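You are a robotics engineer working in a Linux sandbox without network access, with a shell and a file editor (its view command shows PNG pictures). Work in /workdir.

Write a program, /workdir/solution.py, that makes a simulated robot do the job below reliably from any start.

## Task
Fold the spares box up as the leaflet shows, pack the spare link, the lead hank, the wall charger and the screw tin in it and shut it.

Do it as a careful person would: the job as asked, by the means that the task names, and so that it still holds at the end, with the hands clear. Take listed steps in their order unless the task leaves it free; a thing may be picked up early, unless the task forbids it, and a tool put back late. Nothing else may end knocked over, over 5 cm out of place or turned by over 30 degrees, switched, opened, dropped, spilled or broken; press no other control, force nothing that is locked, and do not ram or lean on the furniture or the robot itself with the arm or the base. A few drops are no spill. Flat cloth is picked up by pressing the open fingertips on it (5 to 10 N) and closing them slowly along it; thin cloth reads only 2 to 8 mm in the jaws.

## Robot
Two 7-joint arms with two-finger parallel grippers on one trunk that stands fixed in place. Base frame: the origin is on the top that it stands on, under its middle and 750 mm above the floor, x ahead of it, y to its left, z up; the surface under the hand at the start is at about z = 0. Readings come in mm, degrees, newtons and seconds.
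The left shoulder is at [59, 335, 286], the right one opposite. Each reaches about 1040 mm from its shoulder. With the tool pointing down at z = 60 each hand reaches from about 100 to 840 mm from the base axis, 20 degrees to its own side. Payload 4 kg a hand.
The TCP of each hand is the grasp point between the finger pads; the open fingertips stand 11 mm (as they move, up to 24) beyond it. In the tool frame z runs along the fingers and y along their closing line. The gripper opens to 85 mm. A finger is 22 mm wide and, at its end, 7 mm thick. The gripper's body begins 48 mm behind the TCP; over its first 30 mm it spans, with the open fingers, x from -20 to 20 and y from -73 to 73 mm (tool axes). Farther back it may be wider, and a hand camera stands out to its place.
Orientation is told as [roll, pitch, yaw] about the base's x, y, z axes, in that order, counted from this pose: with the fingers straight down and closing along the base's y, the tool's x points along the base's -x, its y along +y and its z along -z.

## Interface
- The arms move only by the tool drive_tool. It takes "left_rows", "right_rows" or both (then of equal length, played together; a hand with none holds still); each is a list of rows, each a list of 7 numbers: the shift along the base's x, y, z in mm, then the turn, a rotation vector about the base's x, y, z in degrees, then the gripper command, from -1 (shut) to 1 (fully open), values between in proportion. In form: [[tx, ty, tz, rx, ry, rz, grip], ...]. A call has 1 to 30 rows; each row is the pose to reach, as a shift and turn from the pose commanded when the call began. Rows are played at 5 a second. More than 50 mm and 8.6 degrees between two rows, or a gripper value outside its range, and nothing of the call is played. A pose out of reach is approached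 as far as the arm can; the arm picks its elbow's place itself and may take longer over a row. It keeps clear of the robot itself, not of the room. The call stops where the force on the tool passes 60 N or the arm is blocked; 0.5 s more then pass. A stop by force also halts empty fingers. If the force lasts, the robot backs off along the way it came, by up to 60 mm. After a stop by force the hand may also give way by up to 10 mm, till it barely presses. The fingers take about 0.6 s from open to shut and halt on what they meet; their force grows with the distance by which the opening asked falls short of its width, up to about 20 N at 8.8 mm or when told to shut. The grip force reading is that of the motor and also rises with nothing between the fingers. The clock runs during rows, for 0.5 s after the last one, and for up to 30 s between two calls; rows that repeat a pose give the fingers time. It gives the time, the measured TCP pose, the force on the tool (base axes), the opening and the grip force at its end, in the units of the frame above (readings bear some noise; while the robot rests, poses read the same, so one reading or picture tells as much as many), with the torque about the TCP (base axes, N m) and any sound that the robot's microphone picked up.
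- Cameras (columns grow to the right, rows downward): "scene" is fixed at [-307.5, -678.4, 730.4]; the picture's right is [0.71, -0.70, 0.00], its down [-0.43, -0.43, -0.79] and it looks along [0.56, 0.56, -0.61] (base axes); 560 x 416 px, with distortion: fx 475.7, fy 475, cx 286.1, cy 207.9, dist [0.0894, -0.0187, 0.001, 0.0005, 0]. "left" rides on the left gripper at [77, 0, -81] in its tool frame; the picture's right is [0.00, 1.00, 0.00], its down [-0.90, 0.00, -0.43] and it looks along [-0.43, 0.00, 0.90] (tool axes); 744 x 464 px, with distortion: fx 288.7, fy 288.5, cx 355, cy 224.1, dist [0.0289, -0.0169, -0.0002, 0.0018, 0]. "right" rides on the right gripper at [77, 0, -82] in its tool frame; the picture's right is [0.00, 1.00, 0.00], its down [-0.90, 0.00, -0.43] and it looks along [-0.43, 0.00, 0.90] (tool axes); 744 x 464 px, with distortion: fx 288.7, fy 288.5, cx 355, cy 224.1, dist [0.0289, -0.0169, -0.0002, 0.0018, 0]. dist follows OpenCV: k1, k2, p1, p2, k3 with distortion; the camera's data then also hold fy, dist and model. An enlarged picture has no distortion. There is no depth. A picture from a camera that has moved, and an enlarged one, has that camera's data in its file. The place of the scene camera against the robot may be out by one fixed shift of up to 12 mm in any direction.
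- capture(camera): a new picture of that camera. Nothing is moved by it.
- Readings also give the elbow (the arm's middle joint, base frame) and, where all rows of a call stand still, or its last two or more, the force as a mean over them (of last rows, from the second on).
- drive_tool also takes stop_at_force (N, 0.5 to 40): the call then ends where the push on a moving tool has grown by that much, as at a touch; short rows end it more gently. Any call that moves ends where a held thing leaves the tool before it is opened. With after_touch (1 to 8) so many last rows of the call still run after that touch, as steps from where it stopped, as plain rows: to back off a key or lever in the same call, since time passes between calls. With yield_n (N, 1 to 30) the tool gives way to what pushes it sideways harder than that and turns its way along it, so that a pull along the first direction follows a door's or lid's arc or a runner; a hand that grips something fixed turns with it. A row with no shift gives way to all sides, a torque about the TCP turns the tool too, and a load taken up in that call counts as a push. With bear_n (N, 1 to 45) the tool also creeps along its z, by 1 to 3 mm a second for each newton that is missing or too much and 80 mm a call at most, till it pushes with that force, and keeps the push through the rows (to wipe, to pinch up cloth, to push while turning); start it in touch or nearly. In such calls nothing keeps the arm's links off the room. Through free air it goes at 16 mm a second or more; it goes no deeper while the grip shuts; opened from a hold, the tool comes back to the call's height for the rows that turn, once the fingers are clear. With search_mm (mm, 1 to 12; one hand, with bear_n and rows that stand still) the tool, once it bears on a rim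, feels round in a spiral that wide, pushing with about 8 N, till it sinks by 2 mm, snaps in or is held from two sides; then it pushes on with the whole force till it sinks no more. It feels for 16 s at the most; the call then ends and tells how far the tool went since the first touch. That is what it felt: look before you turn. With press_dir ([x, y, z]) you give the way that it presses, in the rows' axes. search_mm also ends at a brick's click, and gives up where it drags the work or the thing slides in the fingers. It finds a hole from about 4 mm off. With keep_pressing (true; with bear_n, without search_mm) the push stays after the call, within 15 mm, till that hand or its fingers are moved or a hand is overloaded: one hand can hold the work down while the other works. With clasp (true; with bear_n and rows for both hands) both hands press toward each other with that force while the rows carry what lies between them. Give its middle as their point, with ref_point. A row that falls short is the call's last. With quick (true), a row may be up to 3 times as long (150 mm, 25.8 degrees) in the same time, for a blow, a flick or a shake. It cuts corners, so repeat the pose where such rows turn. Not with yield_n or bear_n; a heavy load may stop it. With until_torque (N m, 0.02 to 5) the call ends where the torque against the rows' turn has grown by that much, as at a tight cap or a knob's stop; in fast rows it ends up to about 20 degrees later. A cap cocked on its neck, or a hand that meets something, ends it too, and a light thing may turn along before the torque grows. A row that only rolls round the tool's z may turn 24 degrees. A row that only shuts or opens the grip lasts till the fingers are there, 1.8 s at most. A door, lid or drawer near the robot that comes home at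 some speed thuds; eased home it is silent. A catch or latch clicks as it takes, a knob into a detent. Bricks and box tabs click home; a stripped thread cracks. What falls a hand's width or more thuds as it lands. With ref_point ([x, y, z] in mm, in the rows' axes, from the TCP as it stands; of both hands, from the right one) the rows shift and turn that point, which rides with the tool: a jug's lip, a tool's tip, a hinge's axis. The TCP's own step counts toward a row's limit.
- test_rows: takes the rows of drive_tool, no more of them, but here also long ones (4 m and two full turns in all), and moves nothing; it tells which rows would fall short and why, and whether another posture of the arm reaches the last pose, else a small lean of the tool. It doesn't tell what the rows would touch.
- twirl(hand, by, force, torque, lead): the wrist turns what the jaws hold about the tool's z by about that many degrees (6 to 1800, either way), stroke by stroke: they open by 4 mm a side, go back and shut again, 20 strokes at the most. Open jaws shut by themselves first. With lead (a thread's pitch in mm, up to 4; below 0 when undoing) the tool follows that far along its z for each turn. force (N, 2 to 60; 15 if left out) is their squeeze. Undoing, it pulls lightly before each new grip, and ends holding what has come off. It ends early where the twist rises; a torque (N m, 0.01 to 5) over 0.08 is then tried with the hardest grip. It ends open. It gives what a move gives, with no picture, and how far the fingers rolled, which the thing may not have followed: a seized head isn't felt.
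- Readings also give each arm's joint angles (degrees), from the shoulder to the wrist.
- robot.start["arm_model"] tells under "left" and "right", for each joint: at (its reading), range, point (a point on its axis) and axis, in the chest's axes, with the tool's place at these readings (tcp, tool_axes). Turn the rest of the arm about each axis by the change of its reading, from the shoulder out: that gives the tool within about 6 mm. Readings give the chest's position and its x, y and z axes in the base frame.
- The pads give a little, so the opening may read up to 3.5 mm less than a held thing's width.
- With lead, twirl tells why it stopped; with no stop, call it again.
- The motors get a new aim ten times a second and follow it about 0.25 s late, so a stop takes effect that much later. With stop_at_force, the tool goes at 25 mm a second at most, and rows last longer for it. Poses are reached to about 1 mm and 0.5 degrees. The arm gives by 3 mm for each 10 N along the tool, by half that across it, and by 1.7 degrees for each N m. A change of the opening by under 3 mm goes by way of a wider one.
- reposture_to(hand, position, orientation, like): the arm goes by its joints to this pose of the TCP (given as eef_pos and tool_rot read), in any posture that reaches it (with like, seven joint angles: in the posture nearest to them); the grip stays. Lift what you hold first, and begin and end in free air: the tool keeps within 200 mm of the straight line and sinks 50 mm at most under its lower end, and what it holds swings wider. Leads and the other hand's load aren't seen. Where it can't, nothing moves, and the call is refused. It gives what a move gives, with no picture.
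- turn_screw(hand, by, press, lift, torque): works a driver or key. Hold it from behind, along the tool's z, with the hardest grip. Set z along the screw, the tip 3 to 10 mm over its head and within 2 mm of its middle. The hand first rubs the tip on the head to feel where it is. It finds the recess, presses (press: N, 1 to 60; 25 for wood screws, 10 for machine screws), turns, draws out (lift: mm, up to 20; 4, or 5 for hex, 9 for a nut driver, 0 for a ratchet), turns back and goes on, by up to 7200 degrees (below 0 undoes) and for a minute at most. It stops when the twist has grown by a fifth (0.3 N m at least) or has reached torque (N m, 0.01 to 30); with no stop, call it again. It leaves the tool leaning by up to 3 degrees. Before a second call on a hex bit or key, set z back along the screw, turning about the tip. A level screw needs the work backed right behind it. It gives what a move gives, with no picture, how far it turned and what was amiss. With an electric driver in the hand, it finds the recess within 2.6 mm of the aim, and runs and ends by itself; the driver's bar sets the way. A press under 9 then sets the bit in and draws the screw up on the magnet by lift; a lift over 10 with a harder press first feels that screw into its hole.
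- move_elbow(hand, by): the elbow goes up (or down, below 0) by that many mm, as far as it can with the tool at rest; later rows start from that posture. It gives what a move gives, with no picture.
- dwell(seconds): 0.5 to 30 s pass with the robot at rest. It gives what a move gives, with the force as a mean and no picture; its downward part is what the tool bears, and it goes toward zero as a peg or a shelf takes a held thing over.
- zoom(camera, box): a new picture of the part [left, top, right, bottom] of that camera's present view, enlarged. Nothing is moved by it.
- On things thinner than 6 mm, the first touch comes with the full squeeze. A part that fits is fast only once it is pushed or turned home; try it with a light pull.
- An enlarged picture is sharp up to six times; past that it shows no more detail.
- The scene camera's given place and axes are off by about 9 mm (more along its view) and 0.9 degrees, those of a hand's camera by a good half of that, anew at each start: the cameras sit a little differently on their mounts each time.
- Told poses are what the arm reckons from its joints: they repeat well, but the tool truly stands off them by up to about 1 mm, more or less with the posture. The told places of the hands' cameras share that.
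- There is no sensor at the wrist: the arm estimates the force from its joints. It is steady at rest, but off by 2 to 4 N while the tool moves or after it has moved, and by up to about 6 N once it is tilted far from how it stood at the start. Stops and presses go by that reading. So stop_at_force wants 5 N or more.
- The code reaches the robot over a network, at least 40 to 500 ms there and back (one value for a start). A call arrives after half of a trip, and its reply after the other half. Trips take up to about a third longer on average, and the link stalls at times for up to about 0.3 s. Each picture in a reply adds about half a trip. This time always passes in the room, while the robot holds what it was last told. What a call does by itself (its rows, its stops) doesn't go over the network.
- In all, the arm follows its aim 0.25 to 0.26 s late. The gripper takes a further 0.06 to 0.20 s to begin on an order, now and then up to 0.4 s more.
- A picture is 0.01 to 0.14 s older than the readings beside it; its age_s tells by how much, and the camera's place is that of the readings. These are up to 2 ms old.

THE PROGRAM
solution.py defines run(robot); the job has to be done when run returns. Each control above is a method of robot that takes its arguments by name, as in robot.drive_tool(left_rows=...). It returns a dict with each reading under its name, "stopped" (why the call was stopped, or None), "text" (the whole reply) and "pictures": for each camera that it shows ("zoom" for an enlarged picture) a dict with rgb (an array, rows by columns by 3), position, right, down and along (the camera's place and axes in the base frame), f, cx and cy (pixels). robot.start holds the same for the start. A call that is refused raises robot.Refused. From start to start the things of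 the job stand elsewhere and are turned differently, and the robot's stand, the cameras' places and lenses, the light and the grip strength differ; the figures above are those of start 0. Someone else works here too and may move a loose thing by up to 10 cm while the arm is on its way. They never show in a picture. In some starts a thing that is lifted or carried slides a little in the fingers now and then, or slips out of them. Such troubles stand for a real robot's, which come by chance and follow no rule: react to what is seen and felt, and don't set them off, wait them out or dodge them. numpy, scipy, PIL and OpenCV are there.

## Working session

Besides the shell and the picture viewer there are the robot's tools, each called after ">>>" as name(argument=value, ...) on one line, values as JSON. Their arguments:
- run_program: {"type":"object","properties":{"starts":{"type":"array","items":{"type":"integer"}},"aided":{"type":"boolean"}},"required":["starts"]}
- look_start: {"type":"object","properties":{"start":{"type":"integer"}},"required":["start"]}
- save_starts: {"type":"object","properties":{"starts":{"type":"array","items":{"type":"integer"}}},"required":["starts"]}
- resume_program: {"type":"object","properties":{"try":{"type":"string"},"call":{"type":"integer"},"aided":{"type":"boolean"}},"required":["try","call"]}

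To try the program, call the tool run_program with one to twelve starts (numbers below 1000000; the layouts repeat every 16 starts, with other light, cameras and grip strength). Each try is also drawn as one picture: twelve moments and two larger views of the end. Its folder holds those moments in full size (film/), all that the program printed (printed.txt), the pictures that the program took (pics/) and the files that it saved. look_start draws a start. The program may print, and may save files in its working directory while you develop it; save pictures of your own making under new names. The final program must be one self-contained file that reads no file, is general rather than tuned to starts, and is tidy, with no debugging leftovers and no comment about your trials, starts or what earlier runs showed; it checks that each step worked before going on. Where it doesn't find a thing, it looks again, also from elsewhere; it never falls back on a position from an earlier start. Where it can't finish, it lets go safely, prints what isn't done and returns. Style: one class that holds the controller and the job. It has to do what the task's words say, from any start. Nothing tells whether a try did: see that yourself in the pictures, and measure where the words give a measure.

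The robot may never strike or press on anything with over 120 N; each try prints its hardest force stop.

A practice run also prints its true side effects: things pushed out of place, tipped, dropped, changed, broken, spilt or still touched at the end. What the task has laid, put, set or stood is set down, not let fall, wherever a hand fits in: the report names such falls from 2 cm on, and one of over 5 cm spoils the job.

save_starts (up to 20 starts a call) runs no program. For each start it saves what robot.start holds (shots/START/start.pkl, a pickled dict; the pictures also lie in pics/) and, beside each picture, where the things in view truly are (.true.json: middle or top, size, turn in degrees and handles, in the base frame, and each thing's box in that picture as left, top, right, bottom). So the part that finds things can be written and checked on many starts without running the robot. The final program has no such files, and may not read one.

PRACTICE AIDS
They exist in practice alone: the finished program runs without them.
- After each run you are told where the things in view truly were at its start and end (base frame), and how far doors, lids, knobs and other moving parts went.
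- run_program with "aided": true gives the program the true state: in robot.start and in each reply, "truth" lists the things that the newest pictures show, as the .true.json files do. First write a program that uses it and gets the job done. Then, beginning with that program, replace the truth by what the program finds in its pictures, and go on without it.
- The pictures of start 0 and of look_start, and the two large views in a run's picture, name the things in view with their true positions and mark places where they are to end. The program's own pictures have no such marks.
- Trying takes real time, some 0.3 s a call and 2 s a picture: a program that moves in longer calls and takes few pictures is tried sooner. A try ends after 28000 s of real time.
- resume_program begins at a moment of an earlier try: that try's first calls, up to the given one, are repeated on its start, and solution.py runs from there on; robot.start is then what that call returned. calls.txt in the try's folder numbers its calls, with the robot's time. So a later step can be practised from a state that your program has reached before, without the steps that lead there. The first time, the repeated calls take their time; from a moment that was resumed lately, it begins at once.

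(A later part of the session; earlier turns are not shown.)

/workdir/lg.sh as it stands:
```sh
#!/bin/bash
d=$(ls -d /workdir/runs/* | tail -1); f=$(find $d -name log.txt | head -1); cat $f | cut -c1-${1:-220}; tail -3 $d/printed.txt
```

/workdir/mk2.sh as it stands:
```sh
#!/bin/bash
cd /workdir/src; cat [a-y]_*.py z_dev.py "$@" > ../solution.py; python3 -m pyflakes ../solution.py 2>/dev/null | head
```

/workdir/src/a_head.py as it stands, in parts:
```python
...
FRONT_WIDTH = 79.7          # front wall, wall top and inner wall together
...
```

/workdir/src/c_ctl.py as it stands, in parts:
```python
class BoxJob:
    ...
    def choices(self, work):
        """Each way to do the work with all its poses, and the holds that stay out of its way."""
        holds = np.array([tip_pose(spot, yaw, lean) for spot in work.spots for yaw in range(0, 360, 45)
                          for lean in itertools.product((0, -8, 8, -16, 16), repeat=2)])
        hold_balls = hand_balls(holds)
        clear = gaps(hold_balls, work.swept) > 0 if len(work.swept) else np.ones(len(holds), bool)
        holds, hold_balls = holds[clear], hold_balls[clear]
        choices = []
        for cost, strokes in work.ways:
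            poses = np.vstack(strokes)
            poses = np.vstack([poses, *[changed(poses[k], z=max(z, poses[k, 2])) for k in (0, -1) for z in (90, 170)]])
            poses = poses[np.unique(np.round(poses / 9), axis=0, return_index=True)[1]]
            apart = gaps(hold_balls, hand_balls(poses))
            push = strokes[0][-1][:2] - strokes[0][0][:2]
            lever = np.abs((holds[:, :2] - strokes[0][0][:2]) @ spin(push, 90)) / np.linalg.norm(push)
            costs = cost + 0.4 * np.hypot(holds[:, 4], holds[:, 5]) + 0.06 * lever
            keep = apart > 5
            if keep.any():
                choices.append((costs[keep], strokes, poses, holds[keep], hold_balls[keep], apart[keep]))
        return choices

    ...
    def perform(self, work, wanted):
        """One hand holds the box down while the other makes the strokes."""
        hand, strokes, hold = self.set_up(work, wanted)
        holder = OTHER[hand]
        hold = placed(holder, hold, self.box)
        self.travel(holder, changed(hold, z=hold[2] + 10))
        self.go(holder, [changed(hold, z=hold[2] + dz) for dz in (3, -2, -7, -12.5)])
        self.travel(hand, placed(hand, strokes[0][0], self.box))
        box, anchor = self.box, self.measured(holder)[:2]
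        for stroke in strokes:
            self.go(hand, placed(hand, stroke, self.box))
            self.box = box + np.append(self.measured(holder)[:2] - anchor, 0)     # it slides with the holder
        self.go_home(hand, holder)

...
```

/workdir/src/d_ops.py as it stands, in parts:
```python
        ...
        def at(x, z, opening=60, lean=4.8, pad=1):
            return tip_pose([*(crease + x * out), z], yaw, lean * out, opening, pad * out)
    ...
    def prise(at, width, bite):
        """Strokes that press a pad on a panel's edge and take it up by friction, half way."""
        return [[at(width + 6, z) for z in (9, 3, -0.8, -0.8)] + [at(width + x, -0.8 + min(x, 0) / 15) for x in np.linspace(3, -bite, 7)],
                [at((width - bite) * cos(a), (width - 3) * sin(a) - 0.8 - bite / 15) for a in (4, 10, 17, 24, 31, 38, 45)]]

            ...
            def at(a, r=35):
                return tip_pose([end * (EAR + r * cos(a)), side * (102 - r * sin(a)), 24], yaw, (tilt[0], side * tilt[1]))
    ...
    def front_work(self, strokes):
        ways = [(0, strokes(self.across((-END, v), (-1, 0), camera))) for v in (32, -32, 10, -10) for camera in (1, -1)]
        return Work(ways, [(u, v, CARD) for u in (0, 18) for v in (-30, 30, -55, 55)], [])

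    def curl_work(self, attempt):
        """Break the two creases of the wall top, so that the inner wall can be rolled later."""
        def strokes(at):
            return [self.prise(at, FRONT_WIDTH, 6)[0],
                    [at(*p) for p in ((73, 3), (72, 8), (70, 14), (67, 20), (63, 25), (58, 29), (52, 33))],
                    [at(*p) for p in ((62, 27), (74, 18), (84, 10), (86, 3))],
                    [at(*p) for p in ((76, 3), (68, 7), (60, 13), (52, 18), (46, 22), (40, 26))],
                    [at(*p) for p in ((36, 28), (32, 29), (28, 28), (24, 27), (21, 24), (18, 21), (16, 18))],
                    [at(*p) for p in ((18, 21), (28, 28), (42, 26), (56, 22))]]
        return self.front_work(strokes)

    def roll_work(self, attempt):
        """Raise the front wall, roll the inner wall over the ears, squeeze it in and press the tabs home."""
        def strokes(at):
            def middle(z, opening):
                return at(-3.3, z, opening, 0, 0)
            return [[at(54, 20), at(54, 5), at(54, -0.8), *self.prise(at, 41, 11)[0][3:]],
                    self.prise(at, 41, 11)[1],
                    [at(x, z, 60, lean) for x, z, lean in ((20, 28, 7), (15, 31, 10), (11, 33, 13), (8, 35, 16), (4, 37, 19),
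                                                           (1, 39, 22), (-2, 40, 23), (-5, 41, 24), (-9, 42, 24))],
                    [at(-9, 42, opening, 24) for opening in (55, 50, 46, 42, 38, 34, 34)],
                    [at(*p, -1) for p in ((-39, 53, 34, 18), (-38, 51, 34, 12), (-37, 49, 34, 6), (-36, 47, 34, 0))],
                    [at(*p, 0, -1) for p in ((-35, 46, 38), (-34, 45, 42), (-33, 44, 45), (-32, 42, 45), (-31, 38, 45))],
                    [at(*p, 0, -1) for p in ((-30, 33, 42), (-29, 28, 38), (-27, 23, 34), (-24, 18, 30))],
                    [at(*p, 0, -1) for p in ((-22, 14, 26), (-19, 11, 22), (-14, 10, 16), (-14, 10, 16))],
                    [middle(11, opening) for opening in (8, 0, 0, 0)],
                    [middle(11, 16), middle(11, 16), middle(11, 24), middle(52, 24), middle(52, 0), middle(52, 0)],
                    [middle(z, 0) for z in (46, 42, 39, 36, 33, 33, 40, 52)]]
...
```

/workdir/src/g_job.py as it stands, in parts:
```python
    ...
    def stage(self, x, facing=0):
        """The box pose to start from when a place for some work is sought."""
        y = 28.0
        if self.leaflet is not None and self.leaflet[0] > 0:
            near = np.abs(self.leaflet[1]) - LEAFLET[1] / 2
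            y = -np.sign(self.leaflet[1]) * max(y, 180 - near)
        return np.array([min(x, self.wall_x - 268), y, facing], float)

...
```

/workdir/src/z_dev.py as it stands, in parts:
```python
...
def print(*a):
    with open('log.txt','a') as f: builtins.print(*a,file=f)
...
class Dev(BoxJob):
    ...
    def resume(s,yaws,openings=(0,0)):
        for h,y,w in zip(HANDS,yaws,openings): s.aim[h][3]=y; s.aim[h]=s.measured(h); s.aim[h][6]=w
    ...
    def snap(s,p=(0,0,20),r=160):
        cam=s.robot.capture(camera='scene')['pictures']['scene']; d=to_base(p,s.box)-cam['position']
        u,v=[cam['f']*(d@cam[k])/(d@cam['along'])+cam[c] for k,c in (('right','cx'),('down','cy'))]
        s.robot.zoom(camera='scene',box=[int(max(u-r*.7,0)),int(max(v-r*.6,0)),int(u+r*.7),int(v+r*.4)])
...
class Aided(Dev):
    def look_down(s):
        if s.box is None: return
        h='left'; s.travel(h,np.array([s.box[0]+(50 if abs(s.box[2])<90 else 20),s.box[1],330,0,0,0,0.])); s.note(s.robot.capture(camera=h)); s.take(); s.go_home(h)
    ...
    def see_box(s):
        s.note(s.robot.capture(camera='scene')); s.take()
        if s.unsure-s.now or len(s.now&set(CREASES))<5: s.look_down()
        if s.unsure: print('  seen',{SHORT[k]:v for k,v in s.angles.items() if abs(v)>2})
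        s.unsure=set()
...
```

```bash
cd /workdir; sed -n 1,60p runs/044_start9/log.txt | cut -c1-200; head -30 runs/044_start9/calls.txt; cat src/t2.py src/t3.py
```

```text
   2 r p(158,-259,330) e(-0,0,0) F(-0,0,0) w0 g32   >>  box[199.9 -16.   -6. ]
survey [199.8 -16.   -6. ] [ 368. -372.    3.] {'spare link': array([132., 222.,   3.]), 'lead hank': array([270., 171.,  -3.]), 'wall charger': array([  55., -198., -120.]), 'screw tin': array([ 130.
== fold the left side call 4
  cast left start [ 45.  112.1  30.4 180.    0.    4.8  60. ] hold [-20.  -50.   27.1  90.    0.    0.    0. ] box [199.9 -16.   -6. ] cpu 0.7
  21 r p(-20,-51,38) e(0,-1,1) F(1,0,0) w0 g32   >> 
  23 r p(-20,-50,26) e(0,0,11) F(-3,-5,34) w0 g30   >> 
  30 l p(45,112,30) e(-0,0,-0) F(0,-1,1) w60 g0   >> 
  33 l p(45,104,20) e(0,12,-0) F(5,21,5) w63 g11   >> 
  35 l p(46,93,45) e(1,8,1) F(2,16,6) w63 g10   >> SL=43
  36 l p(45,119,25) e(0,0,-0) F(-0,-1,0) w46 g0   >> SL=18
  39 l p(44,80,51) e(-1,3,-1) F(-1,5,-2) w47 g1   >> SL=84
  41 l p(44,51,39) e(-1,4,9) F(-3,10,24) w49 g7   >> SL=148 eLB=-28 eLF=-28
  43 l p(45,90,77) e(0,0,0) F(-0,0,0) w46 g0   >> SL=76 eLB=-17 eLF=-17
  seen {'SL': 75.6, 'eLF': -17.1, 'eLB': -17.1}
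== fold the right side call 23
  move box [199.8 -16.9  -6.2] -> [222.  28.   0.]
  66 l p(34,101,36) e(-1,-0,-0) F(-1,-0,1) w36 g0   >> 
  68 l p(35,96,36) e(-0,-0,-0) F(-1,1,0) w3 g35   >> SL=90 box[199. -18.  -6.]
  70 l p(42,146,36) e(0,-0,0) F(-1,-0,1) w3 g35   >>  box[220.9  27.2  -0.2]
  72 l p(35,101,36) e(0,-0,-0) F(-0,0,-0) w36 g0   >> SL=76
  cast right start [ -20.  -112.1   30.4    0.     0.    -4.8   60. ] hold [20.  50.  27.1  0.   0.   0.   0. ] box [220.6  27.4  -0.3] cpu 0.9
  78 l p(19,49,37) e(-1,-1,-0) F(-1,0,0) w0 g32   >> 
  80 l p(20,50,26) e(-0,-0,11) F(-3,4,34) w0 g29   >> 
  84 r p(-20,-112,30) e(0,0,-0) F(0,-0,1) w60 g0   >> 
  86 r p(-21,-103,20) e(-1,-11,0) F(1,-17,9) w63 g11   >> 
  88 r p(-22,-94,44) e(-2,-9,-1) F(-1,-15,6) w63 g9   >> SR=39
  90 r p(-20,-118,25) e(-0,0,-0) F(0,1,-1) w46 g0   >> SR=16
  92 r p(-21,-80,52) e(-1,-3,-1) F(1,-4,-3) w46 g1   >> SR=84
  95 r p(-21,-53,36) e(-1,-6,6) F(-1,-10,19) w49 g8   >> SR=153 eRB=-48 eRF=-48
  97 r p(-20,-89,77) e(0,0,0) F(-1,-0,-1) w46 g0   >> SR=79 eRB=-31 eRF=-31
  seen {'SL': 75.6, 'eLF': -17.0, 'eLB': -17.0, 'SR': 79.1, 'eRF': -31.0, 'eRB': -31.2}
== fold the right back ear call 42
  cast right start [  96.8 -128.5   46.9  180.    10.    15.     0. ] hold [ 0.  48.4 26.9  0.   0.   8.   0. ] box [220.9  27.7  -0.6] cpu 1.8
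 109 l p(-1,48,37) e(-1,-0,-0) F(-0,-0,1) w0 g32   >> 
 111 l p(0,48,26) e(0,-0,11) F(-2,3,35) w0 g30   >> 
 119 r p(96,-129,47) e(-0,-0,-0) F(0,-0,-0) w0 g32   >> 
 123 r p(35,-83,48) e(1,4,1) F(3,7,-2) w0 g32   >> eRB=172
 125 r p(92,-72,46) e(0,-0,-0) F(1,-1,-0) w0 g32   >> eRB=91
  seen {'SL': 75.5, 'eLF': -17.0, 'eLB': -17.0, 'SR': 78.8, 'eRF': -29.9, 'eRB': 90.5}
== fold the right front ear call 53
  cast right start [ -92.6 -132.6   48.   180.     0.     5.     0. ] hold [ 35.   62.   27.1 180.    0.    0.    0. ] box [220.9  27.4  -0.5] cpu 1.5
 146 l p(35,62,37) e(0,-0,-0) F(-1,-0,2) w0 g32   >> 
 147 l p(35,61,26) e(0,-1,11) F(-4,3,32) w0 g30   >> 
 155 r p(-93,-133,48) e(-0,-0,-0) F(-1,0,-0) w0 g32   >> 
 158 r p(-45,-69,48) e(0,1,-0) F(-0,1,1) w0 g32   >> SR=76 eRF=141
 160 r p(-90,-77,48) e(0,0,0) F(1,-0,1) w0 g32   >> eRF=72
  seen {'SL': 75.5, 'eLF': -17.0, 'eLB': -17.0, 'SR': 74.5, 'eRF': 72.0, 'eRB': 90.5}
== fold the left back ear call 69
  carry lead hank [270. 171.  -3.] ('left', array([275.1, 175.6,  31.3, 177. ,  12.6,  11.4,  33. ]), array([279.8, 244.8,  30.3, 180. ,  12. ,  12. ,  33. ])) cpu 1.0
 192 l p(52,148,119) e(-0,-1,-1) F(1,-1,1) w49 g0   >> 
 194 l p(52,148,57) e(-0,-1,-1) F(1,1,0) w49 g0   >> 
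 195 l p(53,148,31) e(0,-1,-1) F(1,-0,0) w49 g0   >> 
 197 l p(52,148,31) e(0,-1,-1) F(1,-1,1) w25 g40   >> 
 199 l p(52,148,31) e(0,-1,-1) F(1,-1,1) w49 g0   >> 
While trying to fold the left back ear: the hand has missed the lead hank.
 200 l p(53,148,39) e(1,-1,-0) F(-0,-1,-1) w49 g0   >> 
  seen {'SL': 75.5, 'eLF': -17.0, 'eLB': -17.0, 'SR': 74.5, 'eRF': 72.0, 'eRB': 90.5}
  cast left start [ 92.6 134.7  48.1   0.    0.    0.    0. ] hold [-35.  -45.   27.1   0.    0.    0.    0. ] box [221.2  27.2  -0.7] cpu 1.8
 213 r p(-36,-45,38) e(-1,-0,0) F(-0,-0,1) w0 g31   >> 
 214 r p(-35,-45,27) e(-0,0,12) F(-0,-5,34) w0 g30   >> 
1 2.0 s drive_tool
2 4.5 s drive_tool
3 4.7 s capture
4 7.6 s drive_tool
5 9.2 s capture
6 14.7 s drive_tool
7 19.5 s drive_tool
8 21.2 s drive_tool
9 22.7 s drive_tool
10 27.5 s drive_tool
11 29.8 s drive_tool
12 32.7 s drive_tool
13 34.9 s drive_tool
14 36.4 s drive_tool
15 38.7 s drive_tool
16 41.0 s drive_tool
17 43.2 s drive_tool
18 47.9 s drive_tool
19 50.0 s drive_tool
20 54.8 s drive_tool
21 59.5 s drive_tool
22 61.5 s drive_tool
23 61.7 s capture
24 62.0 s capture
25 66.1 s drive_tool
26 67.7 s drive_tool
27 70.4 s drive_tool
28 71.8 s drive_tool
29 74.6 s drive_tool
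30 74.8 s capture
def run(robot):
    c=Aided(robot); c.verbose=False; c.resume((0,0)); c.leaflet=np.array([368,-372,3.]); c.wall_x=490
    h='left'
    for z in (250,100):
      for x,y,lx,ly in ((150,90,0,0),(160,0,0,0),(200,-80,0,0),(300,-60,0,0),(400,-60,0,0),(400,60,0,0),(300,60,0,0),(300,60,16,0),(300,60,-16,0),(300,60,0,16),(300,60,0,-16),(400,170,0,0),(330,200,0,0),(340,280,0,0),(220,110,0,0)):
        c.go(h,[[x,y,z,90,lx,ly,0]],45); j=c.state['left_joint angles']; w=wrists(c.aim[h])-[60,330,286]
        print(x,y,z,lx,ly,'az %.0f dist %.0f yaw0 %.0f'%(np.degrees(np.arctan2(w[1],w[0])),np.linalg.norm(w),j[6]+90),np.round(j),c.state.get("left joints allow a turn about the tool's z of"))
    c.go(h,[[390,60,100,90,0,0,0]])
    for yaw in (180,270,300,330,90,0,-45,-90):
        try: c.go(h,[[390,60,100,yaw,0,0,0]]); print(yaw,np.round(c.state['left_joint angles']),c.state['left_elbow'])
        except Trouble as e: print(yaw,e,c.state['text'][:200])
def run(robot):
    c=Aided(robot); c.resume((270,-270),(60,0)); c.box=np.array([152.9,13.6,3.]); c.aim['right'][2]-=12
    print(c.aim)
    at=c.across((END,55),(1,0),-1); L=162.5
    for x,z in ((L+11,1),(L+5,1),(L,1),(L-4,1),(L-7,1),(L-7,4),(L-7,7),(L-7,10),(L-7.5,14),(L-8,20),(L-9,28)):
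        c.go('left',[placed('left',at(x,z),c.box)]*2); print('    ',x,z,{k:c.truth[k].get('now') for k in ('back wall','lid','lid flap')},c.truth['spares box']['tilt'],c.truth['lid flap']['centre'])
        if z==10: c.snap((200,0,20),100)
```

```bash
cd /workdir/src; python3 - <<'E'
import re
s=open('d_ops.py').read()
s=s.replace("""(21, 24), (18, 21), (16, 18))],
                    [at(*p) for p in ((18, 21), (28, 28), (42, 26), (56, 22))]]""","""(21, 24), (18, 21), (16, 18))],
                    [at(*p) for p in ((15, 14), (14, 10), (14, 7))],
                    [at(*p) for p in ((15, 14), (18, 21), (28, 30), (42, 32), (56, 30))]]""")
a=s.index("                    [at(-9, 42, opening, 24)"); b=s.index("                    [middle(11, opening) for")
s=s[:a]+"""                    [at(-9, 42, opening, 24) for opening in (55, 50, 46, 42, 38, 34, 30, 30)],
                    [at(*p) for p in ((-8, 41, 30, 18), (-7, 41, 30, 12), (-6, 41, 30, 6), (-4, 40, 30, 0))],
                    [at(*p, 0) for p in ((0, 39, 33), (4, 37, 35))],
                    [at(*p, 0) for p in ((5, 34, 35), (5, 30, 34))],
                    [at(*p, 0) for p in ((5, 27, 32), (5, 24, 30))],
                    [at(*p, 0) for p in ((5, 21, 27), (4, 18, 24))],
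                    [at(*p, 0) for p in ((4, 15, 20), (3, 12, 16), (3, 11, 16))],
"""+s[b:]
open('d_ops.py','w').write(s)
s=open('c_ctl.py').read()
s=s.replace("+ 0.06 * lever","+ 0.15 * lever").replace("(3, -2, -7, -12.5)","(3, -2, -8, -14)")
open('c_ctl.py','w').write(s)
E
cat > t5.py <<'E'
def run(robot):
    c=Aided(robot); c.resume((0,0)); c.leaflet=np.array([368,-372,3.]); c.wall_x=490
    c.box=np.array([220.2,27.4,-0.6]); c.look_down(); wanted=c.stage(222)
    c.perform(c.curl_work(0),wanted); c.unsure={'wall top'}; c.see_box()
    print('calls',c.calls)
    c.perform(c.roll_work(0),wanted); c.unsure={'front wall'}; c.see_box(); c.snap((-40,0,20),100)
E
cd ..; ./mk2.sh t5.py
```

```text
(no output)
```

>>> resume_program(try="044_start9", call=98, aided=true)

```text
start 9: the program crashed; ended at 363 s after 39 calls; force stops 1, the hardest at 64 N; side effects: spares is still touched; spares inner is still touched; picture: runs/045_start9/film.png
truly, at the start (base frame, mm): spares box middle [200.0, -16.0, 2.0], turned -96.0 degrees; spare link middle [132.0, 222.0, 8.0], turned 3.0 degrees; spares box inside top [201.0, -16.0, 3.0], turned -96.0 degrees; lead hank middle [270.0, 171.0, 11.0], turned -3.0 degrees; wall charger middle [55.0, -198.0, 11.0], turned -120.0 degrees; screw tin middle [130.0, -263.0, 9.0], turned -68.0 degrees; box leaflet middle [368.0, -372.0, 133.0], turned -87.0 degrees; spares box right lid wing middle [357.0, -139.0, 2.0], turned to 0.0 degrees (shut 90.0, open 0.0); spares box left lid wing middle [379.0, 72.0, 2.0], turned to 0.0 degrees (shut 90.0, open 0.0); spares box left back ear middle [296.0, 90.0, 2.0], turned to 0.0 degrees (shut 90.0, open 0.0); spares box right back ear middle [272.0, -140.0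, 2.0], turned to 0.0 degrees (shut 90.0, open 0.0); spares box lid flap middle [441.0, -41.0, 2.0], turned to 0.0 degrees (shut 90.0, open 0.0); spares box lid middle [365.0, -33.0, 2.0], turned to -0.0 degrees (shut 90.0, open 0.0); spares box back wall middle [285.0, -25.0, 2.0], turned to -0.0 degrees (shut 90.0, open 0.0); spares box left side middle [212.0, 99.0, 2.0], turned to 0.0 degrees (shut 90.0, open 0.0); spares box right side middle [188.0, -131.0, 2.0], turned to 0.0 degrees (shut 90.0, open 0.0)
truly, at the end (base frame, mm): spares box middle [226.0, 28.0, 2.0], turned -92.0 degrees; spare link middle [132.0, 222.0, 8.0], turned 3.0 degrees; spares box inside top [227.0, 28.0, 3.0], turned -92.0 degrees; lead hank middle [269.0, 171.0, 11.0], turned -3.0 degrees; wall charger middle [55.0, -198.0, 11.0], turned -120.0 degrees; screw tin middle [130.0, -263.0, 9.0], turned -68.0 degrees; spares box inner wall middle [172.0, 30.0, 39.0], turned to 16.3 degrees (shut 90.0, open 0.0); spares box left back ear middle [293.0, 101.0, 20.0], turned to 86.4 degrees (shut 90.0, open 0.0); spares box wall top middle [150.0, 31.0, 38.0], turned to 93.3 degrees (shut 90.0, open 0.0); spares box left side middle [229.0, 125.0, 21.0], turned to 89.5 degrees (shut 90.0, open 0.0); spares box front wall middle [153.0, 31.0, 20.0], turned to 70.7 degrees (shut 90.0, open 0.0); spares box left front ear middle [164.0, 104.0, 21.0], turned to 88.0 degrees (shut 90.0, open 0.0); spares box back wall middle [311.0, 26.0, 2.0], turned to 0.1 degrees (shut 90.0, open 0.0); spares box right front ear middle [159.0, -42.0, 21.0], turned to 88.0 degrees (shut 90.0, open 0.0); spares box right back ear middle [286.0, -48.0, 21.0], turned to 90.4 degrees (shut 90.0, open 0.0);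 spares box right side middle [222.0, -68.0, 21.0], turned to 89.5 degrees (shut 90.0, open 0.0)
truly, parts that move: spares box right lid wing turns from 90 (shut) to 0 (open) degrees: 0 at the start, 0 to 0 on the way, 0 at the end; spares box left lid wing turns from 90 (shut) to 0 (open) degrees: 0 at the start, 0 to 0 on the way, 0 at the end; spares box left back ear turns from 90 (shut) to 0 (open) degrees: 0 at the start, -28.3 to 172 on the way, 86.4 at the end; spares box right back ear turns from 90 (shut) to 0 (open) degrees: 0 at the start, -47.9 to 172 on the way, 90.4 at the end; spares box lid flap turns from 90 (shut) to 0 (open) degrees: 0 at the start, 0 to 0 on the way, -0 at the end; spares box lid turns from 90 (shut) to 0 (open) degrees: -0 at the start, -0.2 to -0 on the way, -0.1 at the end; spares box back wall turns from 90 (shut) to 0 (open) degrees: -0 at the start, -0 to 0.4 on the way, 0.1 at the end; spares box left side turns from 90 (shut) to 0 (open) degrees: 0 at the start, 0 to 147.7 on the way, 89.5 at the end
Traceback (most recent call last):
  File "solution.py", line 951, in run
    c.perform(c.roll_work(0),wanted); c.unsure={'front wall'}; c.see_box(); c.snap((-40,0,20),100)
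    ~~~~~~~~~^^^^^^^^^^^^^^^^^^^^^^^
  File "solution.py", line 443, in perform
    self.go(hand, placed(hand, stroke, self.box))
    ~~~~~~~^^^^^^^^^^^^^^^^^^^^^^^^^^^^^^^^^^^^^^
  File "solution.py", line 888, in go
    try: return super().go(hand,poses,step,carrying,**o)
                ~~~~~~~~~~^^^^^^^^^^^^^^^^^^^^^^^^^^^^^^
  File "solution.py", line 292, in go
    raise Trouble(stopped)
<run_path>.Trouble: stopped in row 3 (right hand): the force on the tool passed its limit at 64 N (the readings are from after the stop); the commanded pose is now the measured one
```

```bash
cd /workdir; ./lg.sh
```

```text
 258 l p(50,1,330) e(0,0,0) F(-0,0,-1) w0 g29   >> SL=73 SR=74 eLB=90 eLF=72 eRB=90 eRF=72 box[220.3  27.3  -0.6]
  cast left start [-124.    32.    30.4  270.    -4.8    0.    60. ] hold [ 18.  -55.   27.1  90.    0.    0.    0. ] box [220.3  27.3  -0.6] cpu 2.1
 275 r p(18,-55,37) e(-0,-0,-0) F(1,-1,-1) w0 g32   >> 
 276 r p(18,-55,26) e(-0,0,13) F(-4,-7,36) w0 g30   >> 
 287 l p(-125,32,31) e(-1,-0,1) F(-0,0,0) w61 g0   >> 
 291 l p(-119,32,21) e(-7,0,1) F(-13,0,5) w62 g7   >> 
 293 l p(-97,34,56) e(-7,2,2) F(-14,5,9) w63 g9   >> h2=28 h3=29 box[224.2  28.2  -1.8]
 295 l p(-125,32,24) e(-1,0,-0) F(1,-1,0) w61 g0   >> h2=10 h3=11
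 297 l p(-81,32,48) e(-3,-0,0) F(-6,-2,1) w61 g3   >> h1=16 h2=35 h3=28
 299 l p(-59,31,40) e(-5,-1,1) F(-10,-1,3) w62 g5   >> eLF=88 eRF=88 h1=10 h2=118 h3=19
 300 l p(-56,32,30) e(-4,-0,2) F(-7,-0,6) w62 g4   >> eLF=97 eRF=97 h1=-0 h2=145
 302 l p(-95,32,51) e(-0,0,-0) F(0,-1,0) w61 g0   >> eLF=72 eRF=72 h1=6 h2=74 h3=12
  seen {'h1': 6.1, 'h2': 74.1, 'h3': 11.9, 'SL': 73.3, 'eLF': 71.9, 'eLB': 90.0, 'SR': 75.3, 'eRF': 72.0, 'eRB': 90.5}
calls 25
  cast right start [-92.3  32.   41.4 270.   -4.8   0.   60. ] hold [24.6 58.3 26.  90.  16.   8.   0. ] box [224.4  28.6  -2.1] cpu 2.9
 337 l p(24,58,36) e(-1,-1,-0) F(1,0,2) w0 g33   >> 
 338 l p(24,58,26) e(-0,-1,14) F(-2,4,43) w0 g30   >> eLB=87
 343 r p(-93,32,42) e(-1,-0,0) F(1,-0,0) w60 g0   >> 
 346 r p(-76,32,21) e(-8,-0,1) F(-12,-0,2) w61 g6   >> h2=81
 348 r p(-64,32,46) e(-4,0,-1) F(-8,0,-0) w60 g3   >> h1=48 h2=75
 352 r p(-40,32,72) e(-2,-0,1) F(-4,-1,1) w60 g3   >> SL=76 eLF=113 eRF=113 h1=94 h2=55
 354 r p(-54,32,72) e(-1,-0,2) F(-3,-2,4) w30 g1   >> SR=78 eLF=111 eRF=110 h1=91 h2=63 h3=9
 355 r p(-44,33,69) e(3,1,5) F(3,-2,9) w31 g2   >> SL=80 SR=80 eLF=113 eRF=113 h2=61 h3=24
 357 r p(-53,33,63) e(0,1,3) F(0,-0,5) w36 g1   >> SL=87 SR=87 eLF=100 eRF=97 h1=80 h2=84 h3=18
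 359 r p(-56,33,62) e(-1,1,9) F(-3,-4,19) w35 g3   >> SL=89 SR=89 eLF=91 eRF=89 h1=76 h2=92 h3=16
 361 r p(-57,33,62) e(-0,1,15) F(-1,-7,34) w32 g9   >> eLF=88 h1=72 h2=95
 362 r p(-58,33,63) e(0,1,21) F(-1,-11,49) w25 g14   >> h3=12
 363 r p(-59,32,64) e(0,0,0) F(-1,-2,5) w16 g0 stopped in row 3 (right hand): the force on the tool passed its limit   >> h2=93 h3=16
  File "solution.py", line 292, in go
    raise Trouble(stopped)
<run_path>.Trouble: stopped in row 3 (right hand): the force on the tool passed its limit at 64 N (the readings are from after the stop); the commanded pose is now the measured one
```

```bash
cd /workdir/src; python3 - <<'E'
s=open('d_ops.py').read()
a=s.index("                    [at(-9, 42, opening, 24)"); b=s.index("                    [middle(11, opening) for")
s=s[:a]+"""                    [at(-9, 42, opening, 24) for opening in (55, 50, 46, 41, 37, 33, 33)],
                    [at(x, z, 33, lean) for x, z, lean in ((-6, 40, 23), (-3, 37, 21), (0, 34, 18))],
                    [at(x, z, 33, lean) for x, z, lean in ((2, 32, 13), (3, 31, 8))],
                    [at(x, z, 33, lean) for x, z, lean in ((4, 30, 3), (4, 27, 0))],
                    [at(*p, 0) for p in ((4, 24, 30), (4, 21, 27))],
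                    [at(*p, 0) for p in ((4, 18, 24), (4, 15, 20))],
                    [at(*p, 0) for p in ((3, 12, 16), (3, 11, 16))],
"""+s[b:]
open('d_ops.py','w').write(s)
E
cat > t5.py <<'E'
def run(robot):
    c=Aided(robot); c.resume((0,0)); c.leaflet=np.array([368,-372,3.]); c.wall_x=490
    c.box=np.array([220.2,27.4,-0.6]); c.look_down(); wanted=c.stage(222)
    c.perform(c.roll_work(0),wanted); c.unsure={'front wall'}; c.see_box(); c.snap((-40,0,20),100)
E
cd ..; ./mk2.sh t5.py; sed -n 118,128p runs/045_start9/calls.txt
```

```text
118 320.9 s drive_tool
119 322.9 s drive_tool
120 323.1 s capture
121 326.3 s drive_tool
122 326.5 s capture
123 329.7 s drive_tool
124 336.6 s drive_tool
125 338.2 s drive_tool
126 342.7 s drive_tool
127 345.6 s drive_tool
128 347.8 s drive_tool
```

>>> resume_program(try="045_start9", call=123, aided=true)

```text
start 9: the program crashed; ended at 368 s after 17 calls; force stops 1, the hardest at 63 N; side effects: spares is still touched; spares inner is still touched; picture: runs/046_start9/film.png
truly, at the start (base frame, mm): spares box middle [200.0, -16.0, 2.0], turned -96.0 degrees; spare link middle [132.0, 222.0, 8.0], turned 3.0 degrees; spares box inside top [201.0, -16.0, 3.0], turned -96.0 degrees; lead hank middle [270.0, 171.0, 11.0], turned -3.0 degrees; wall charger middle [55.0, -198.0, 11.0], turned -120.0 degrees; screw tin middle [130.0, -263.0, 9.0], turned -68.0 degrees; box leaflet middle [368.0, -372.0, 133.0], turned -87.0 degrees; spares box right lid wing middle [357.0, -139.0, 2.0], turned to 0.0 degrees (shut 90.0, open 0.0); spares box left lid wing middle [379.0, 72.0, 2.0], turned to 0.0 degrees (shut 90.0, open 0.0); spares box left back ear middle [296.0, 90.0, 2.0], turned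 to 0.0 degrees (shut 90.0, open 0.0); spares box right back ear middle [272.0, -140.0, 2.0], turned to 0.0 degrees (shut 90.0, open 0.0); spares box lid flap middle [441.0, -41.0, 2.0], turned to 0.0 degrees (shut 90.0, open 0.0); spares box lid middle [365.0, -33.0, 2.0], turned to -0.0 degrees (shut 90.0, open 0.0); spares box back wall middle [285.0, -25.0, 2.0], turned to -0.0 degrees (shut 90.0, open 0.0); spares box left side middle [212.0, 99.0, 2.0], turned to 0.0 degrees (shut 90.0, open 0.0); spares box right side middle [188.0, -131.0, 2.0], turned to 0.0 degrees (shut 90.0, open 0.0)
truly, at the end (base frame, mm): spares box middle [226.0, 29.0, 2.0], turned -92.0 degrees; spare link middle [132.0, 222.0, 8.0], turned 3.0 degrees; spares box inside top [228.0, 28.0, 3.0], turned -92.0 degrees; lead hank middle [269.0, 171.0, 11.0], turned -3.0 degrees; wall charger middle [55.0, -198.0, 11.0], turned -120.0 degrees; screw tin middle [130.0, -263.0, 9.0], turned -68.0 degrees; spares box inner wall middle [178.0, 30.0, 39.0], turned to 13.5 degrees (shut 90.0, open 0.0); spares box left back ear middle [293.0, 102.0, 21.0], turned to 86.1 degrees (shut 90.0, open 0.0); spares box wall top middle [156.0, 31.0, 40.0], turned to 89.7 degrees (shut 90.0, open 0.0); spares box left side middle [229.0, 126.0, 21.0], turned to 88.4 degrees (shut 90.0, open 0.0); spares box front wall middle [156.0, 31.0, 20.0], turned to 79.4 degrees (shut 90.0, open 0.0); spares box left front ear middle [168.0, 104.0, 21.0], turned to 96.8 degrees (shut 90.0, open 0.0); spares box back wall middle [312.0, 26.0, 2.0], turned to 0.1 degrees (shut 90.0, open 0.0); spares box right front ear middle [161.0, -43.0, 21.0], turned to 91.5 degrees (shut 90.0, open 0.0); spares box right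 back ear middle [286.0, -49.0, 21.0], turned to 90.4 degrees (shut 90.0, open 0.0); spares box right side middle [223.0, -69.0, 21.0], turned to 88.2 degrees (shut 90.0, open 0.0)
truly, parts that move: spares box right lid wing turns from 90 (shut) to 0 (open) degrees: 0 at the start, 0 to 0 on the way, 0 at the end; spares box left lid wing turns from 90 (shut) to 0 (open) degrees: 0 at the start, 0 to 0 on the way, 0 at the end; spares box left back ear turns from 90 (shut) to 0 (open) degrees: 0 at the start, 0 to 90.1 on the way, 86.1 at the end; spares box right back ear turns from 90 (shut) to 0 (open) degrees: 0 at the start, 0 to 90.5 on the way, 90.4 at the end; spares box lid flap turns from 90 (shut) to 0 (open) degrees: 0 at the start, 0 to 0 on the way, 0 at the end; spares box lid turns from 90 (shut) to 0 (open) degrees: -0 at the start, -0.1 to -0 on the way, -0.1 at the end; spares box back wall turns from 90 (shut) to 0 (open) degrees: -0 at the start, -0 to 0.4 on the way, 0.1 at the end; spares box left side turns from 90 (shut) to 0 (open) degrees: 0 at the start, 0 to 92.1 on the way, 88.4 at the end
Traceback (most recent call last):
  File "solution.py", line 949, in run
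    c.perform(c.roll_work(0),wanted); c.unsure={'front wall'}; c.see_box(); c.snap((-40,0,20),100)
    ~~~~~~~~~^^^^^^^^^^^^^^^^^^^^^^^
  File "solution.py", line 443, in perform
    self.go(hand, placed(hand, stroke, self.box))
    ~~~~~~~^^^^^^^^^^^^^^^^^^^^^^^^^^^^^^^^^^^^^^
  File "solution.py", line 888, in go
    try: return super().go(hand,poses,step,carrying,**o)
                ~~~~~~~~~~^^^^^^^^^^^^^^^^^^^^^^^^^^^^^^
  File "solution.py", line 292, in go
    raise Trouble(stopped)
<run_path>.Trouble: stopped in row 2 (right hand): the force on the tool passed its limit at 63 N (the readings are from after the stop); the commanded pose is now the measured one
```

```bash
cd /workdir; ./lg.sh
```

```text
 332 l p(50,-0,330) e(-0,-1,0) F(-0,-0,0) w0 g32   >> SL=73 SR=75 eLB=90 eLF=72 eRB=90 eRF=72 h3=12 box[224.4  28.6  -2.1]
  cast right start [-92.3  32.   41.4 270.   -4.8   0.   60. ] hold [24.6 58.3 26.  90.  16.   8.   0. ] box [224.4  28.6  -2.1] cpu 2.6
 342 l p(24,57,36) e(-0,-1,0) F(0,-1,1) w0 g32   >> h1=6 h2=74
 343 l p(25,57,26) e(0,-1,14) F(-2,3,43) w0 g30   >> eLB=87
 348 r p(-91,32,41) e(1,0,-0) F(-1,-0,-0) w60 g0   >> 
 350 r p(-76,32,20) e(-8,0,1) F(-14,-0,3) w62 g8   >> h2=82
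 353 r p(-63,32,47) e(-4,-0,-0) F(-7,-1,-0) w60 g3   >> h1=49 h2=75
 356 r p(-39,32,73) e(-1,0,1) F(-3,-0,1) w60 g2   >> SL=76 eLF=113 eRF=113 h1=94 h2=56
 358 r p(-52,32,72) e(0,0,2) F(-3,-4,5) w33 g1   >> h1=92 h2=62 h3=9
 360 r p(-57,33,66) e(1,1,5) F(-0,-3,11) w35 g4   >> SL=78 SR=78 h2=64 h3=13
 361 r p(-54,33,62) e(2,1,6) F(0,-2,13) w36 g5   >> SL=85 SR=85 eLF=115 h2=74 h3=16
 362 r p(-51,33,60) e(3,1,10) F(1,-4,21) w36 g5   >> SL=90 SR=90 h2=79 h3=18
 364 r p(-53,34,60) e(5,2,15) F(0,-6,31) w31 g12   >> eLF=117 h2=83 h3=16
 365 r p(-54,34,60) e(7,2,21) F(3,-10,45) w24 g12   >> SL=92 SR=92 h2=86 h3=14
 367 r p(-54,34,61) e(7,2,25) F(3,-11,52) w21 g17   >> eLF=115
 368 r p(-54,34,65) e(0,0,0) F(-2,-2,6) w1 g0 stopped in row 2 (right hand): the force on the tool passed its limit   >> SL=88 SR=88 eLF=97 eRF=92 h1=80 h2=90
  File "solution.py", line 292, in go
    raise Trouble(stopped)
<run_path>.Trouble: stopped in row 2 (right hand): the force on the tool passed its limit at 63 N (the readings are from after the stop); the commanded pose is now the measured one
```

```bash
cd /workdir/src; python3 - <<'E'
s=open('d_ops.py').read()
a=s.index("                    [at(-9, 42, opening, 24)"); b=s.index("                    [middle(11, opening) for")
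s=s[:a]+"""                    [at(-9, 42, opening, 24) for opening in (55, 50, 46, 41, 37, 34, 34)],
                    [at(*p) for p in ((-6, 40, 37, 23), (-3, 37, 40, 21), (0, 34, 40, 18))],
                    [at(*p) for p in ((1, 32, 40, 13), (1, 31, 40, 8))],
                    [at(*p) for p in ((1, 30, 40, 3), (1, 27, 40, 0))],
                    [at(*p, 0) for p in ((1, 24, 40), (2, 21, 40))],
                    [at(*p, 0) for p in ((2, 19, 37), (3, 17, 34))],
                    [at(*p, 0) for p in ((3, 15, 31), (3, 13, 27))],
                    [at(*p, 0) for p in ((3, 12, 22), (3, 11, 16), (3, 11, 16))],
"""+s[b:]
open('d_ops.py','w').write(s)
E
cd ..; ./mk2.sh t5.py
```

```text
(no output)
```

>>> resume_program(try="045_start9", call=123, aided=true)

```text
start 9: the program crashed; ended at 376 s after 18 calls; force stops 1, the hardest at 61 N; side effects: spares is still touched; spares roll is still touched; spares inner is still touched; picture: runs/047_start9/film.png
truly, at the start (base frame, mm): spares box middle [200.0, -16.0, 2.0], turned -96.0 degrees; spare link middle [132.0, 222.0, 8.0], turned 3.0 degrees; spares box inside top [201.0, -16.0, 3.0], turned -96.0 degrees; lead hank middle [270.0, 171.0, 11.0], turned -3.0 degrees; wall charger middle [55.0, -198.0, 11.0], turned -120.0 degrees; screw tin middle [130.0, -263.0, 9.0], turned -68.0 degrees; box leaflet middle [368.0, -372.0, 133.0], turned -87.0 degrees; spares box right lid wing middle [357.0, -139.0, 2.0], turned to 0.0 degrees (shut 90.0, open 0.0); spares box left lid wing middle [379.0, 72.0, 2.0], turned to 0.0 degrees (shut 90.0, open 0.0); spares box left back ear middle [296.0, 90.0, 2.0], turned to 0.0 degrees (shut 90.0, open 0.0); spares box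 right back ear middle [272.0, -140.0, 2.0], turned to 0.0 degrees (shut 90.0, open 0.0); spares box lid flap middle [441.0, -41.0, 2.0], turned to 0.0 degrees (shut 90.0, open 0.0); spares box lid middle [365.0, -33.0, 2.0], turned to -0.0 degrees (shut 90.0, open 0.0); spares box back wall middle [285.0, -25.0, 2.0], turned to -0.0 degrees (shut 90.0, open 0.0); spares box left side middle [212.0, 99.0, 2.0], turned to 0.0 degrees (shut 90.0, open 0.0); spares box right side middle [188.0, -131.0, 2.0], turned to 0.0 degrees (shut 90.0, open 0.0)
truly, at the end (base frame, mm): spares box middle [230.0, 29.0, 2.0], turned -93.0 degrees; spare link middle [132.0, 222.0, 8.0], turned 3.0 degrees; spares box inside top [231.0, 29.0, 3.0], turned -93.0 degrees; lead hank middle [269.0, 171.0, 11.0], turned -3.0 degrees; wall charger middle [55.0, -198.0, 11.0], turned -120.0 degrees; screw tin middle [130.0, -263.0, 9.0], turned -68.0 degrees; spares box inner wall middle [188.0, 31.0, 40.0], turned to 14.9 degrees (shut 90.0, open 0.0); spares box wall top middle [166.0, 33.0, 40.0], turned to 78.3 degrees (shut 90.0, open 0.0); spares box right side middle [225.0, -68.0, 21.0], turned to 86.1 degrees (shut 90.0, open 0.0); spares box right back ear middle [289.0, -50.0, 22.0], turned to 90.4 degrees (shut 90.0, open 0.0); spares box front wall middle [163.0, 33.0, 21.0], turned to 88.9 degrees (shut 90.0, open 0.0); spares box left front ear middle [180.0, 108.0, 22.0], turned to 112.8 degrees (shut 90.0, open 0.0); spares box right front ear middle [170.0, -43.0, 22.0], turned to 109.0 degrees (shut 90.0, open 0.0); spares box back wall middle [315.0, 25.0, 2.0], turned to 0.1 degrees (shut 90.0, open 0.0); spares box left side middle [235.0, 127.0, 21.0], turned to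 86.1 degrees (shut 90.0, open 0.0); spares box left back ear middle [297.0, 102.0, 22.0], turned to 90.0 degrees (shut 90.0, open 0.0)
truly, parts that move: spares box right lid wing turns from 90 (shut) to 0 (open) degrees: 0 at the start, 0 to 0 on the way, 0 at the end; spares box left lid wing turns from 90 (shut) to 0 (open) degrees: 0 at the start, 0 to 0 on the way, 0 at the end; spares box left back ear turns from 90 (shut) to 0 (open) degrees: 0 at the start, 0 to 90 on the way, 90 at the end; spares box right back ear turns from 90 (shut) to 0 (open) degrees: 0 at the start, 0 to 90.5 on the way, 90.4 at the end; spares box lid flap turns from 90 (shut) to 0 (open) degrees: 0 at the start, 0 to 0 on the way, 0 at the end; spares box lid turns from 90 (shut) to 0 (open) degrees: -0 at the start, -0.1 to -0 on the way, -0.1 at the end; spares box back wall turns from 90 (shut) to 0 (open) degrees: -0 at the start, -0 to 0.3 on the way, 0.1 at the end; spares box left side turns from 90 (shut) to 0 (open) degrees: 0 at the start, 0 to 86.1 on the way, 86.1 at the end
Traceback (most recent call last):
  File "solution.py", line 950, in run
    c.perform(c.roll_work(0),wanted); c.unsure={'front wall'}; c.see_box(); c.snap((-40,0,20),100)
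    ~~~~~~~~~^^^^^^^^^^^^^^^^^^^^^^^
  File "solution.py", line 443, in perform
    self.go(hand, placed(hand, stroke, self.box))
    ~~~~~~~^^^^^^^^^^^^^^^^^^^^^^^^^^^^^^^^^^^^^^
  File "solution.py", line 889, in go
    try: return super().go(hand,poses,step,carrying,**o)
                ~~~~~~~~~~^^^^^^^^^^^^^^^^^^^^^^^^^^^^^^
  File "solution.py", line 292, in go
    raise Trouble(stopped)
<run_path>.Trouble: stopped in row 2 (left hand): the force on the tool passed its limit at 61 N (the readings are from after the stop); the commanded pose is now the measured one
```

```bash
cd /workdir; ./lg.sh
```

```text
 332 l p(50,-0,330) e(-0,-1,0) F(-0,-0,0) w0 g32   >> SL=73 SR=75 eLB=90 eLF=72 eRB=90 eRF=72 h3=12 box[224.4  28.6  -2.1]
  cast left start [-92.3  32.   41.4 270.   -4.8   0.   60. ] hold [ 18.  -55.   27.1  90.    0.    0.    0. ] box [224.4  28.6  -2.1] cpu 3.0
 349 r p(19,-56,37) e(1,-1,0) F(1,-1,0) w0 g32   >> h1=6 h2=74
 351 r p(18,-55,26) e(0,0,13) F(-4,-7,36) w0 g30   >> 
 360 l p(-92,31,42) e(-0,-1,0) F(0,-1,0) w60 g0   >> 
 363 l p(-74,33,22) e(-6,1,2) F(-12,-1,4) w61 g7   >> h2=82
 365 l p(-62,33,46) e(-3,1,-1) F(-6,2,-2) w60 g3   >> h1=46 h2=75 box[227.2  29.6  -3. ]
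 368 l p(-39,31,72) e(-1,-1,1) F(-4,1,1) w60 g2   >> eLF=113 eRF=112 h1=93 h2=56
 370 l p(-52,31,72) e(-0,-1,2) F(-1,2,6) w34 g0   >> SL=76 eRF=110 h1=90 h2=63 h3=9
 371 l p(-54,31,65) e(0,-1,4) F(-1,1,10) w42 g4   >> SL=78 SR=79 h2=66 h3=14
 373 l p(-50,30,62) e(1,-2,6) F(1,2,18) w43 g7   >> SL=83 SR=83 eLF=119 eRF=117 h1=93 h3=24
 374 l p(-44,30,62) e(3,-2,13) F(0,6,35) w44 g11   >> h2=63 h3=29
 375 l p(-45,30,61) e(4,-2,18) F(-1,7,50) w46 g18   >> 
 376 l p(-45,30,65) e(0,0,0) F(-1,0,10) w34 g2 stopped in row 2 (left hand): the force on the tool passed its limit a  >> SL=86 SR=86 eLF=113 eRF=109 h1=89 h2=78 h3=15 box[229.8  29.4  -3. ]
  File "solution.py", line 292, in go
    raise Trouble(stopped)
<run_path>.Trouble: stopped in row 2 (left hand): the force on the tool passed its limit at 61 N (the readings are from after the stop); the commanded pose is now the measured one
```

```bash
cd /workdir; ls runs/047_start9/film runs/047_start9/pics | tail -30; grep -n "def project" -A12 dev/base.py; cat mon.py
```

```text
runs/047_start9/film:
00_327s.png
01_327s.png
02_347s.png
03_347s.png
04_347s.png
05_347s.png
06_368s.png
07_368s.png
08_368s.png
09_368s.png
10_376s.png
11_376s.png

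runs/047_start9/pics:
162_left.json
162_left.png
7:def project(cam, P):
8-    d = np.asarray(P, float) - cam['position']
9-    z = d @ np.asarray(cam['along']); z = np.maximum(z, 1e-3)
10-    x = d @ np.asarray(cam['right']) / z; y = d @ np.asarray(cam['down']) / z
11-    if cam.get('dist') is not None:
12-        k1,k2,p1,p2,k3 = cam['dist']
13-        r2 = np.minimum(x*x+y*y, 2.5)
14-        s = 1+r2*(k1+r2*(k2+r2*k3))
15-        x, y = x*s+2*p1*x*y+p2*(r2+2*x*x), y*s+p1*(r2+2*y*y)+2*p2*x*y
16-    return np.stack([cam['f']*x+cam['cx'], cam.get('fy',cam['f'])*y+cam['cy']], -1)
17-def ortho(cam, origin, ex, ey, w, h, res):
18-    u,v = np.meshgrid(np.arange(int(w/res))*res, np.arange(int(h/res))*res)
19-    P = np.asarray(origin,float)+u[...,None]*np.asarray(ex,float)+v[...,None]*np.asarray(ey,float)
import sys,glob
from PIL import Image, ImageDraw
# usage: mon.py out cols scale files...
out,cols,sc=sys.argv[1],int(sys.argv[2]),float(sys.argv[3]); fs=sys.argv[4:]
ims=[Image.open(f).convert('RGB') for f in fs]
W=int(max(i.width for i in ims)*sc);H=int(max(i.height for i in ims)*sc)
m=Image.new('RGB',(W*cols,H*((len(ims)+cols-1)//cols)))
for k,i in enumerate(ims):
    i=i.resize((int(i.width*sc),int(i.height*sc)),Image.LANCZOS); ImageDraw.Draw(i).text((3,3),fs[k].split('/')[-1],fill=(255,255,0))
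    m.paste(i,((k%cols)*W,(k//cols)*H))
m.save(out)
```

View /workdir/runs/047_start9/film.png

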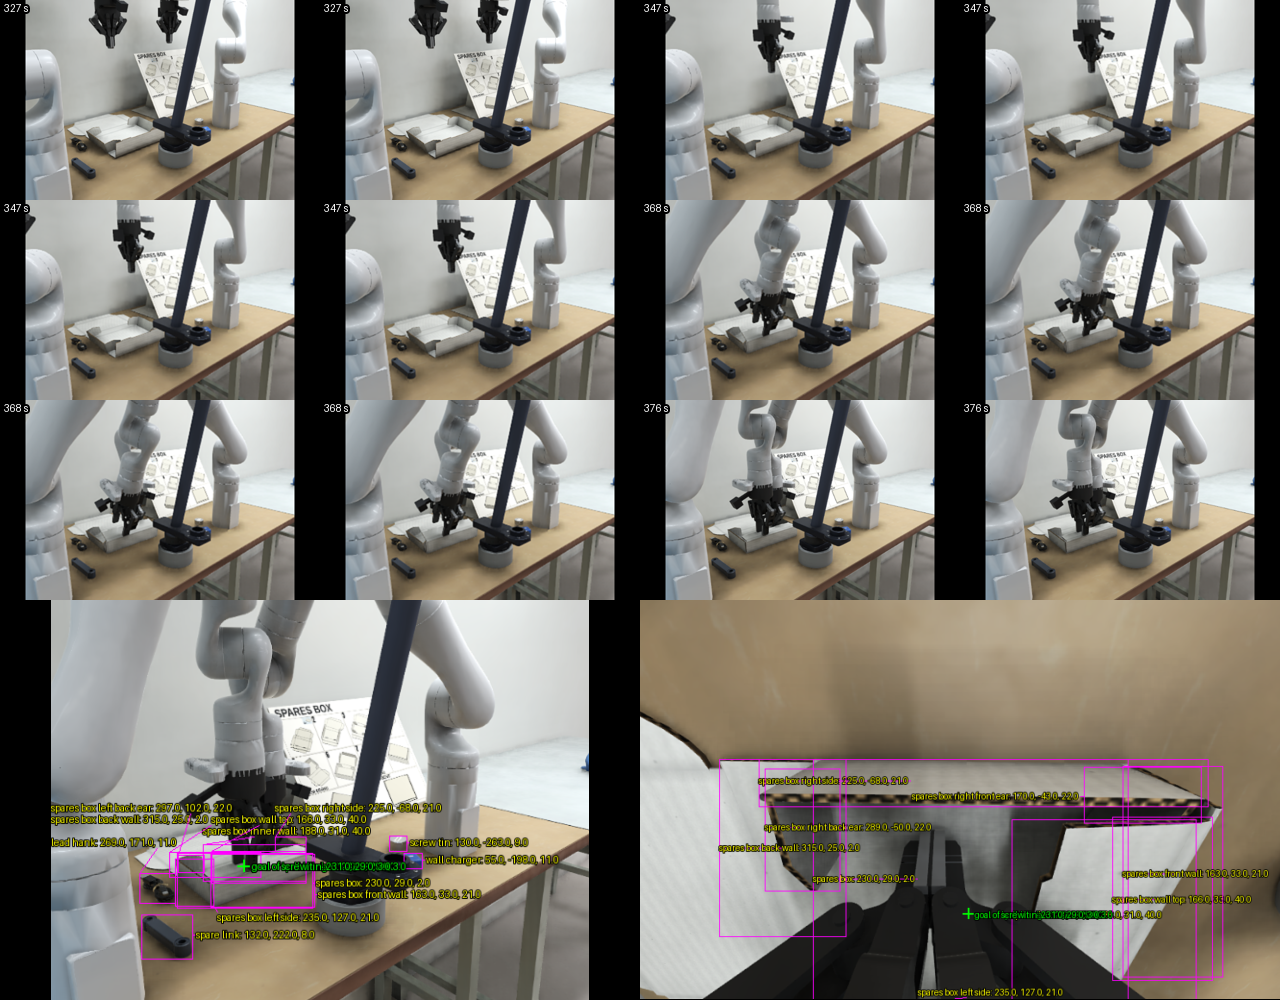

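```bash
cd /workdir/src; cat > t6.py <<'E'
class T(Aided):
    def curl_work(self, attempt):
        def strokes(at):
            fine=[(82,9,0),(76,9,0),(70,10,0),(66,13,0),(62,17,0),(56,22,0),(51,24,0),(46,26,0),(40,26,0),(34,25,0),(29,22,0),(25,19,0),(22,14,0),(20,9,0),(19,5,0)]
            return [self.prise(at, FRONT_WIDTH, 6)[0],
                    [at(*p) for p in ((73, 3), (72, 8), (70, 14), (67, 20), (63, 25), (58, 29), (52, 33))],
                    [at(*p) for p in ((62, 27), (74, 18), (84, 10), (86, 9))],
                    *[[at(x,z,60,l)] for x,z,l in fine],
                    [at(*p) for p in ((20, 15), (28, 32), (42, 40), (56, 40))]]
        return self.front_work(strokes)
def run(robot):
    c=T(robot); c.resume((0,0)); c.leaflet=np.array([368,-372,3.]); c.wall_x=490
    c.box=np.array([220.2,27.4,-0.6]); c.look_down(); wanted=c.stage(222)
    c.perform(c.curl_work(0),wanted); c.unsure={'wall top'}; c.see_box()
    print('calls',c.calls)
E
cd ..; ./mk2.sh t6.py
```

```text
(no output)
```

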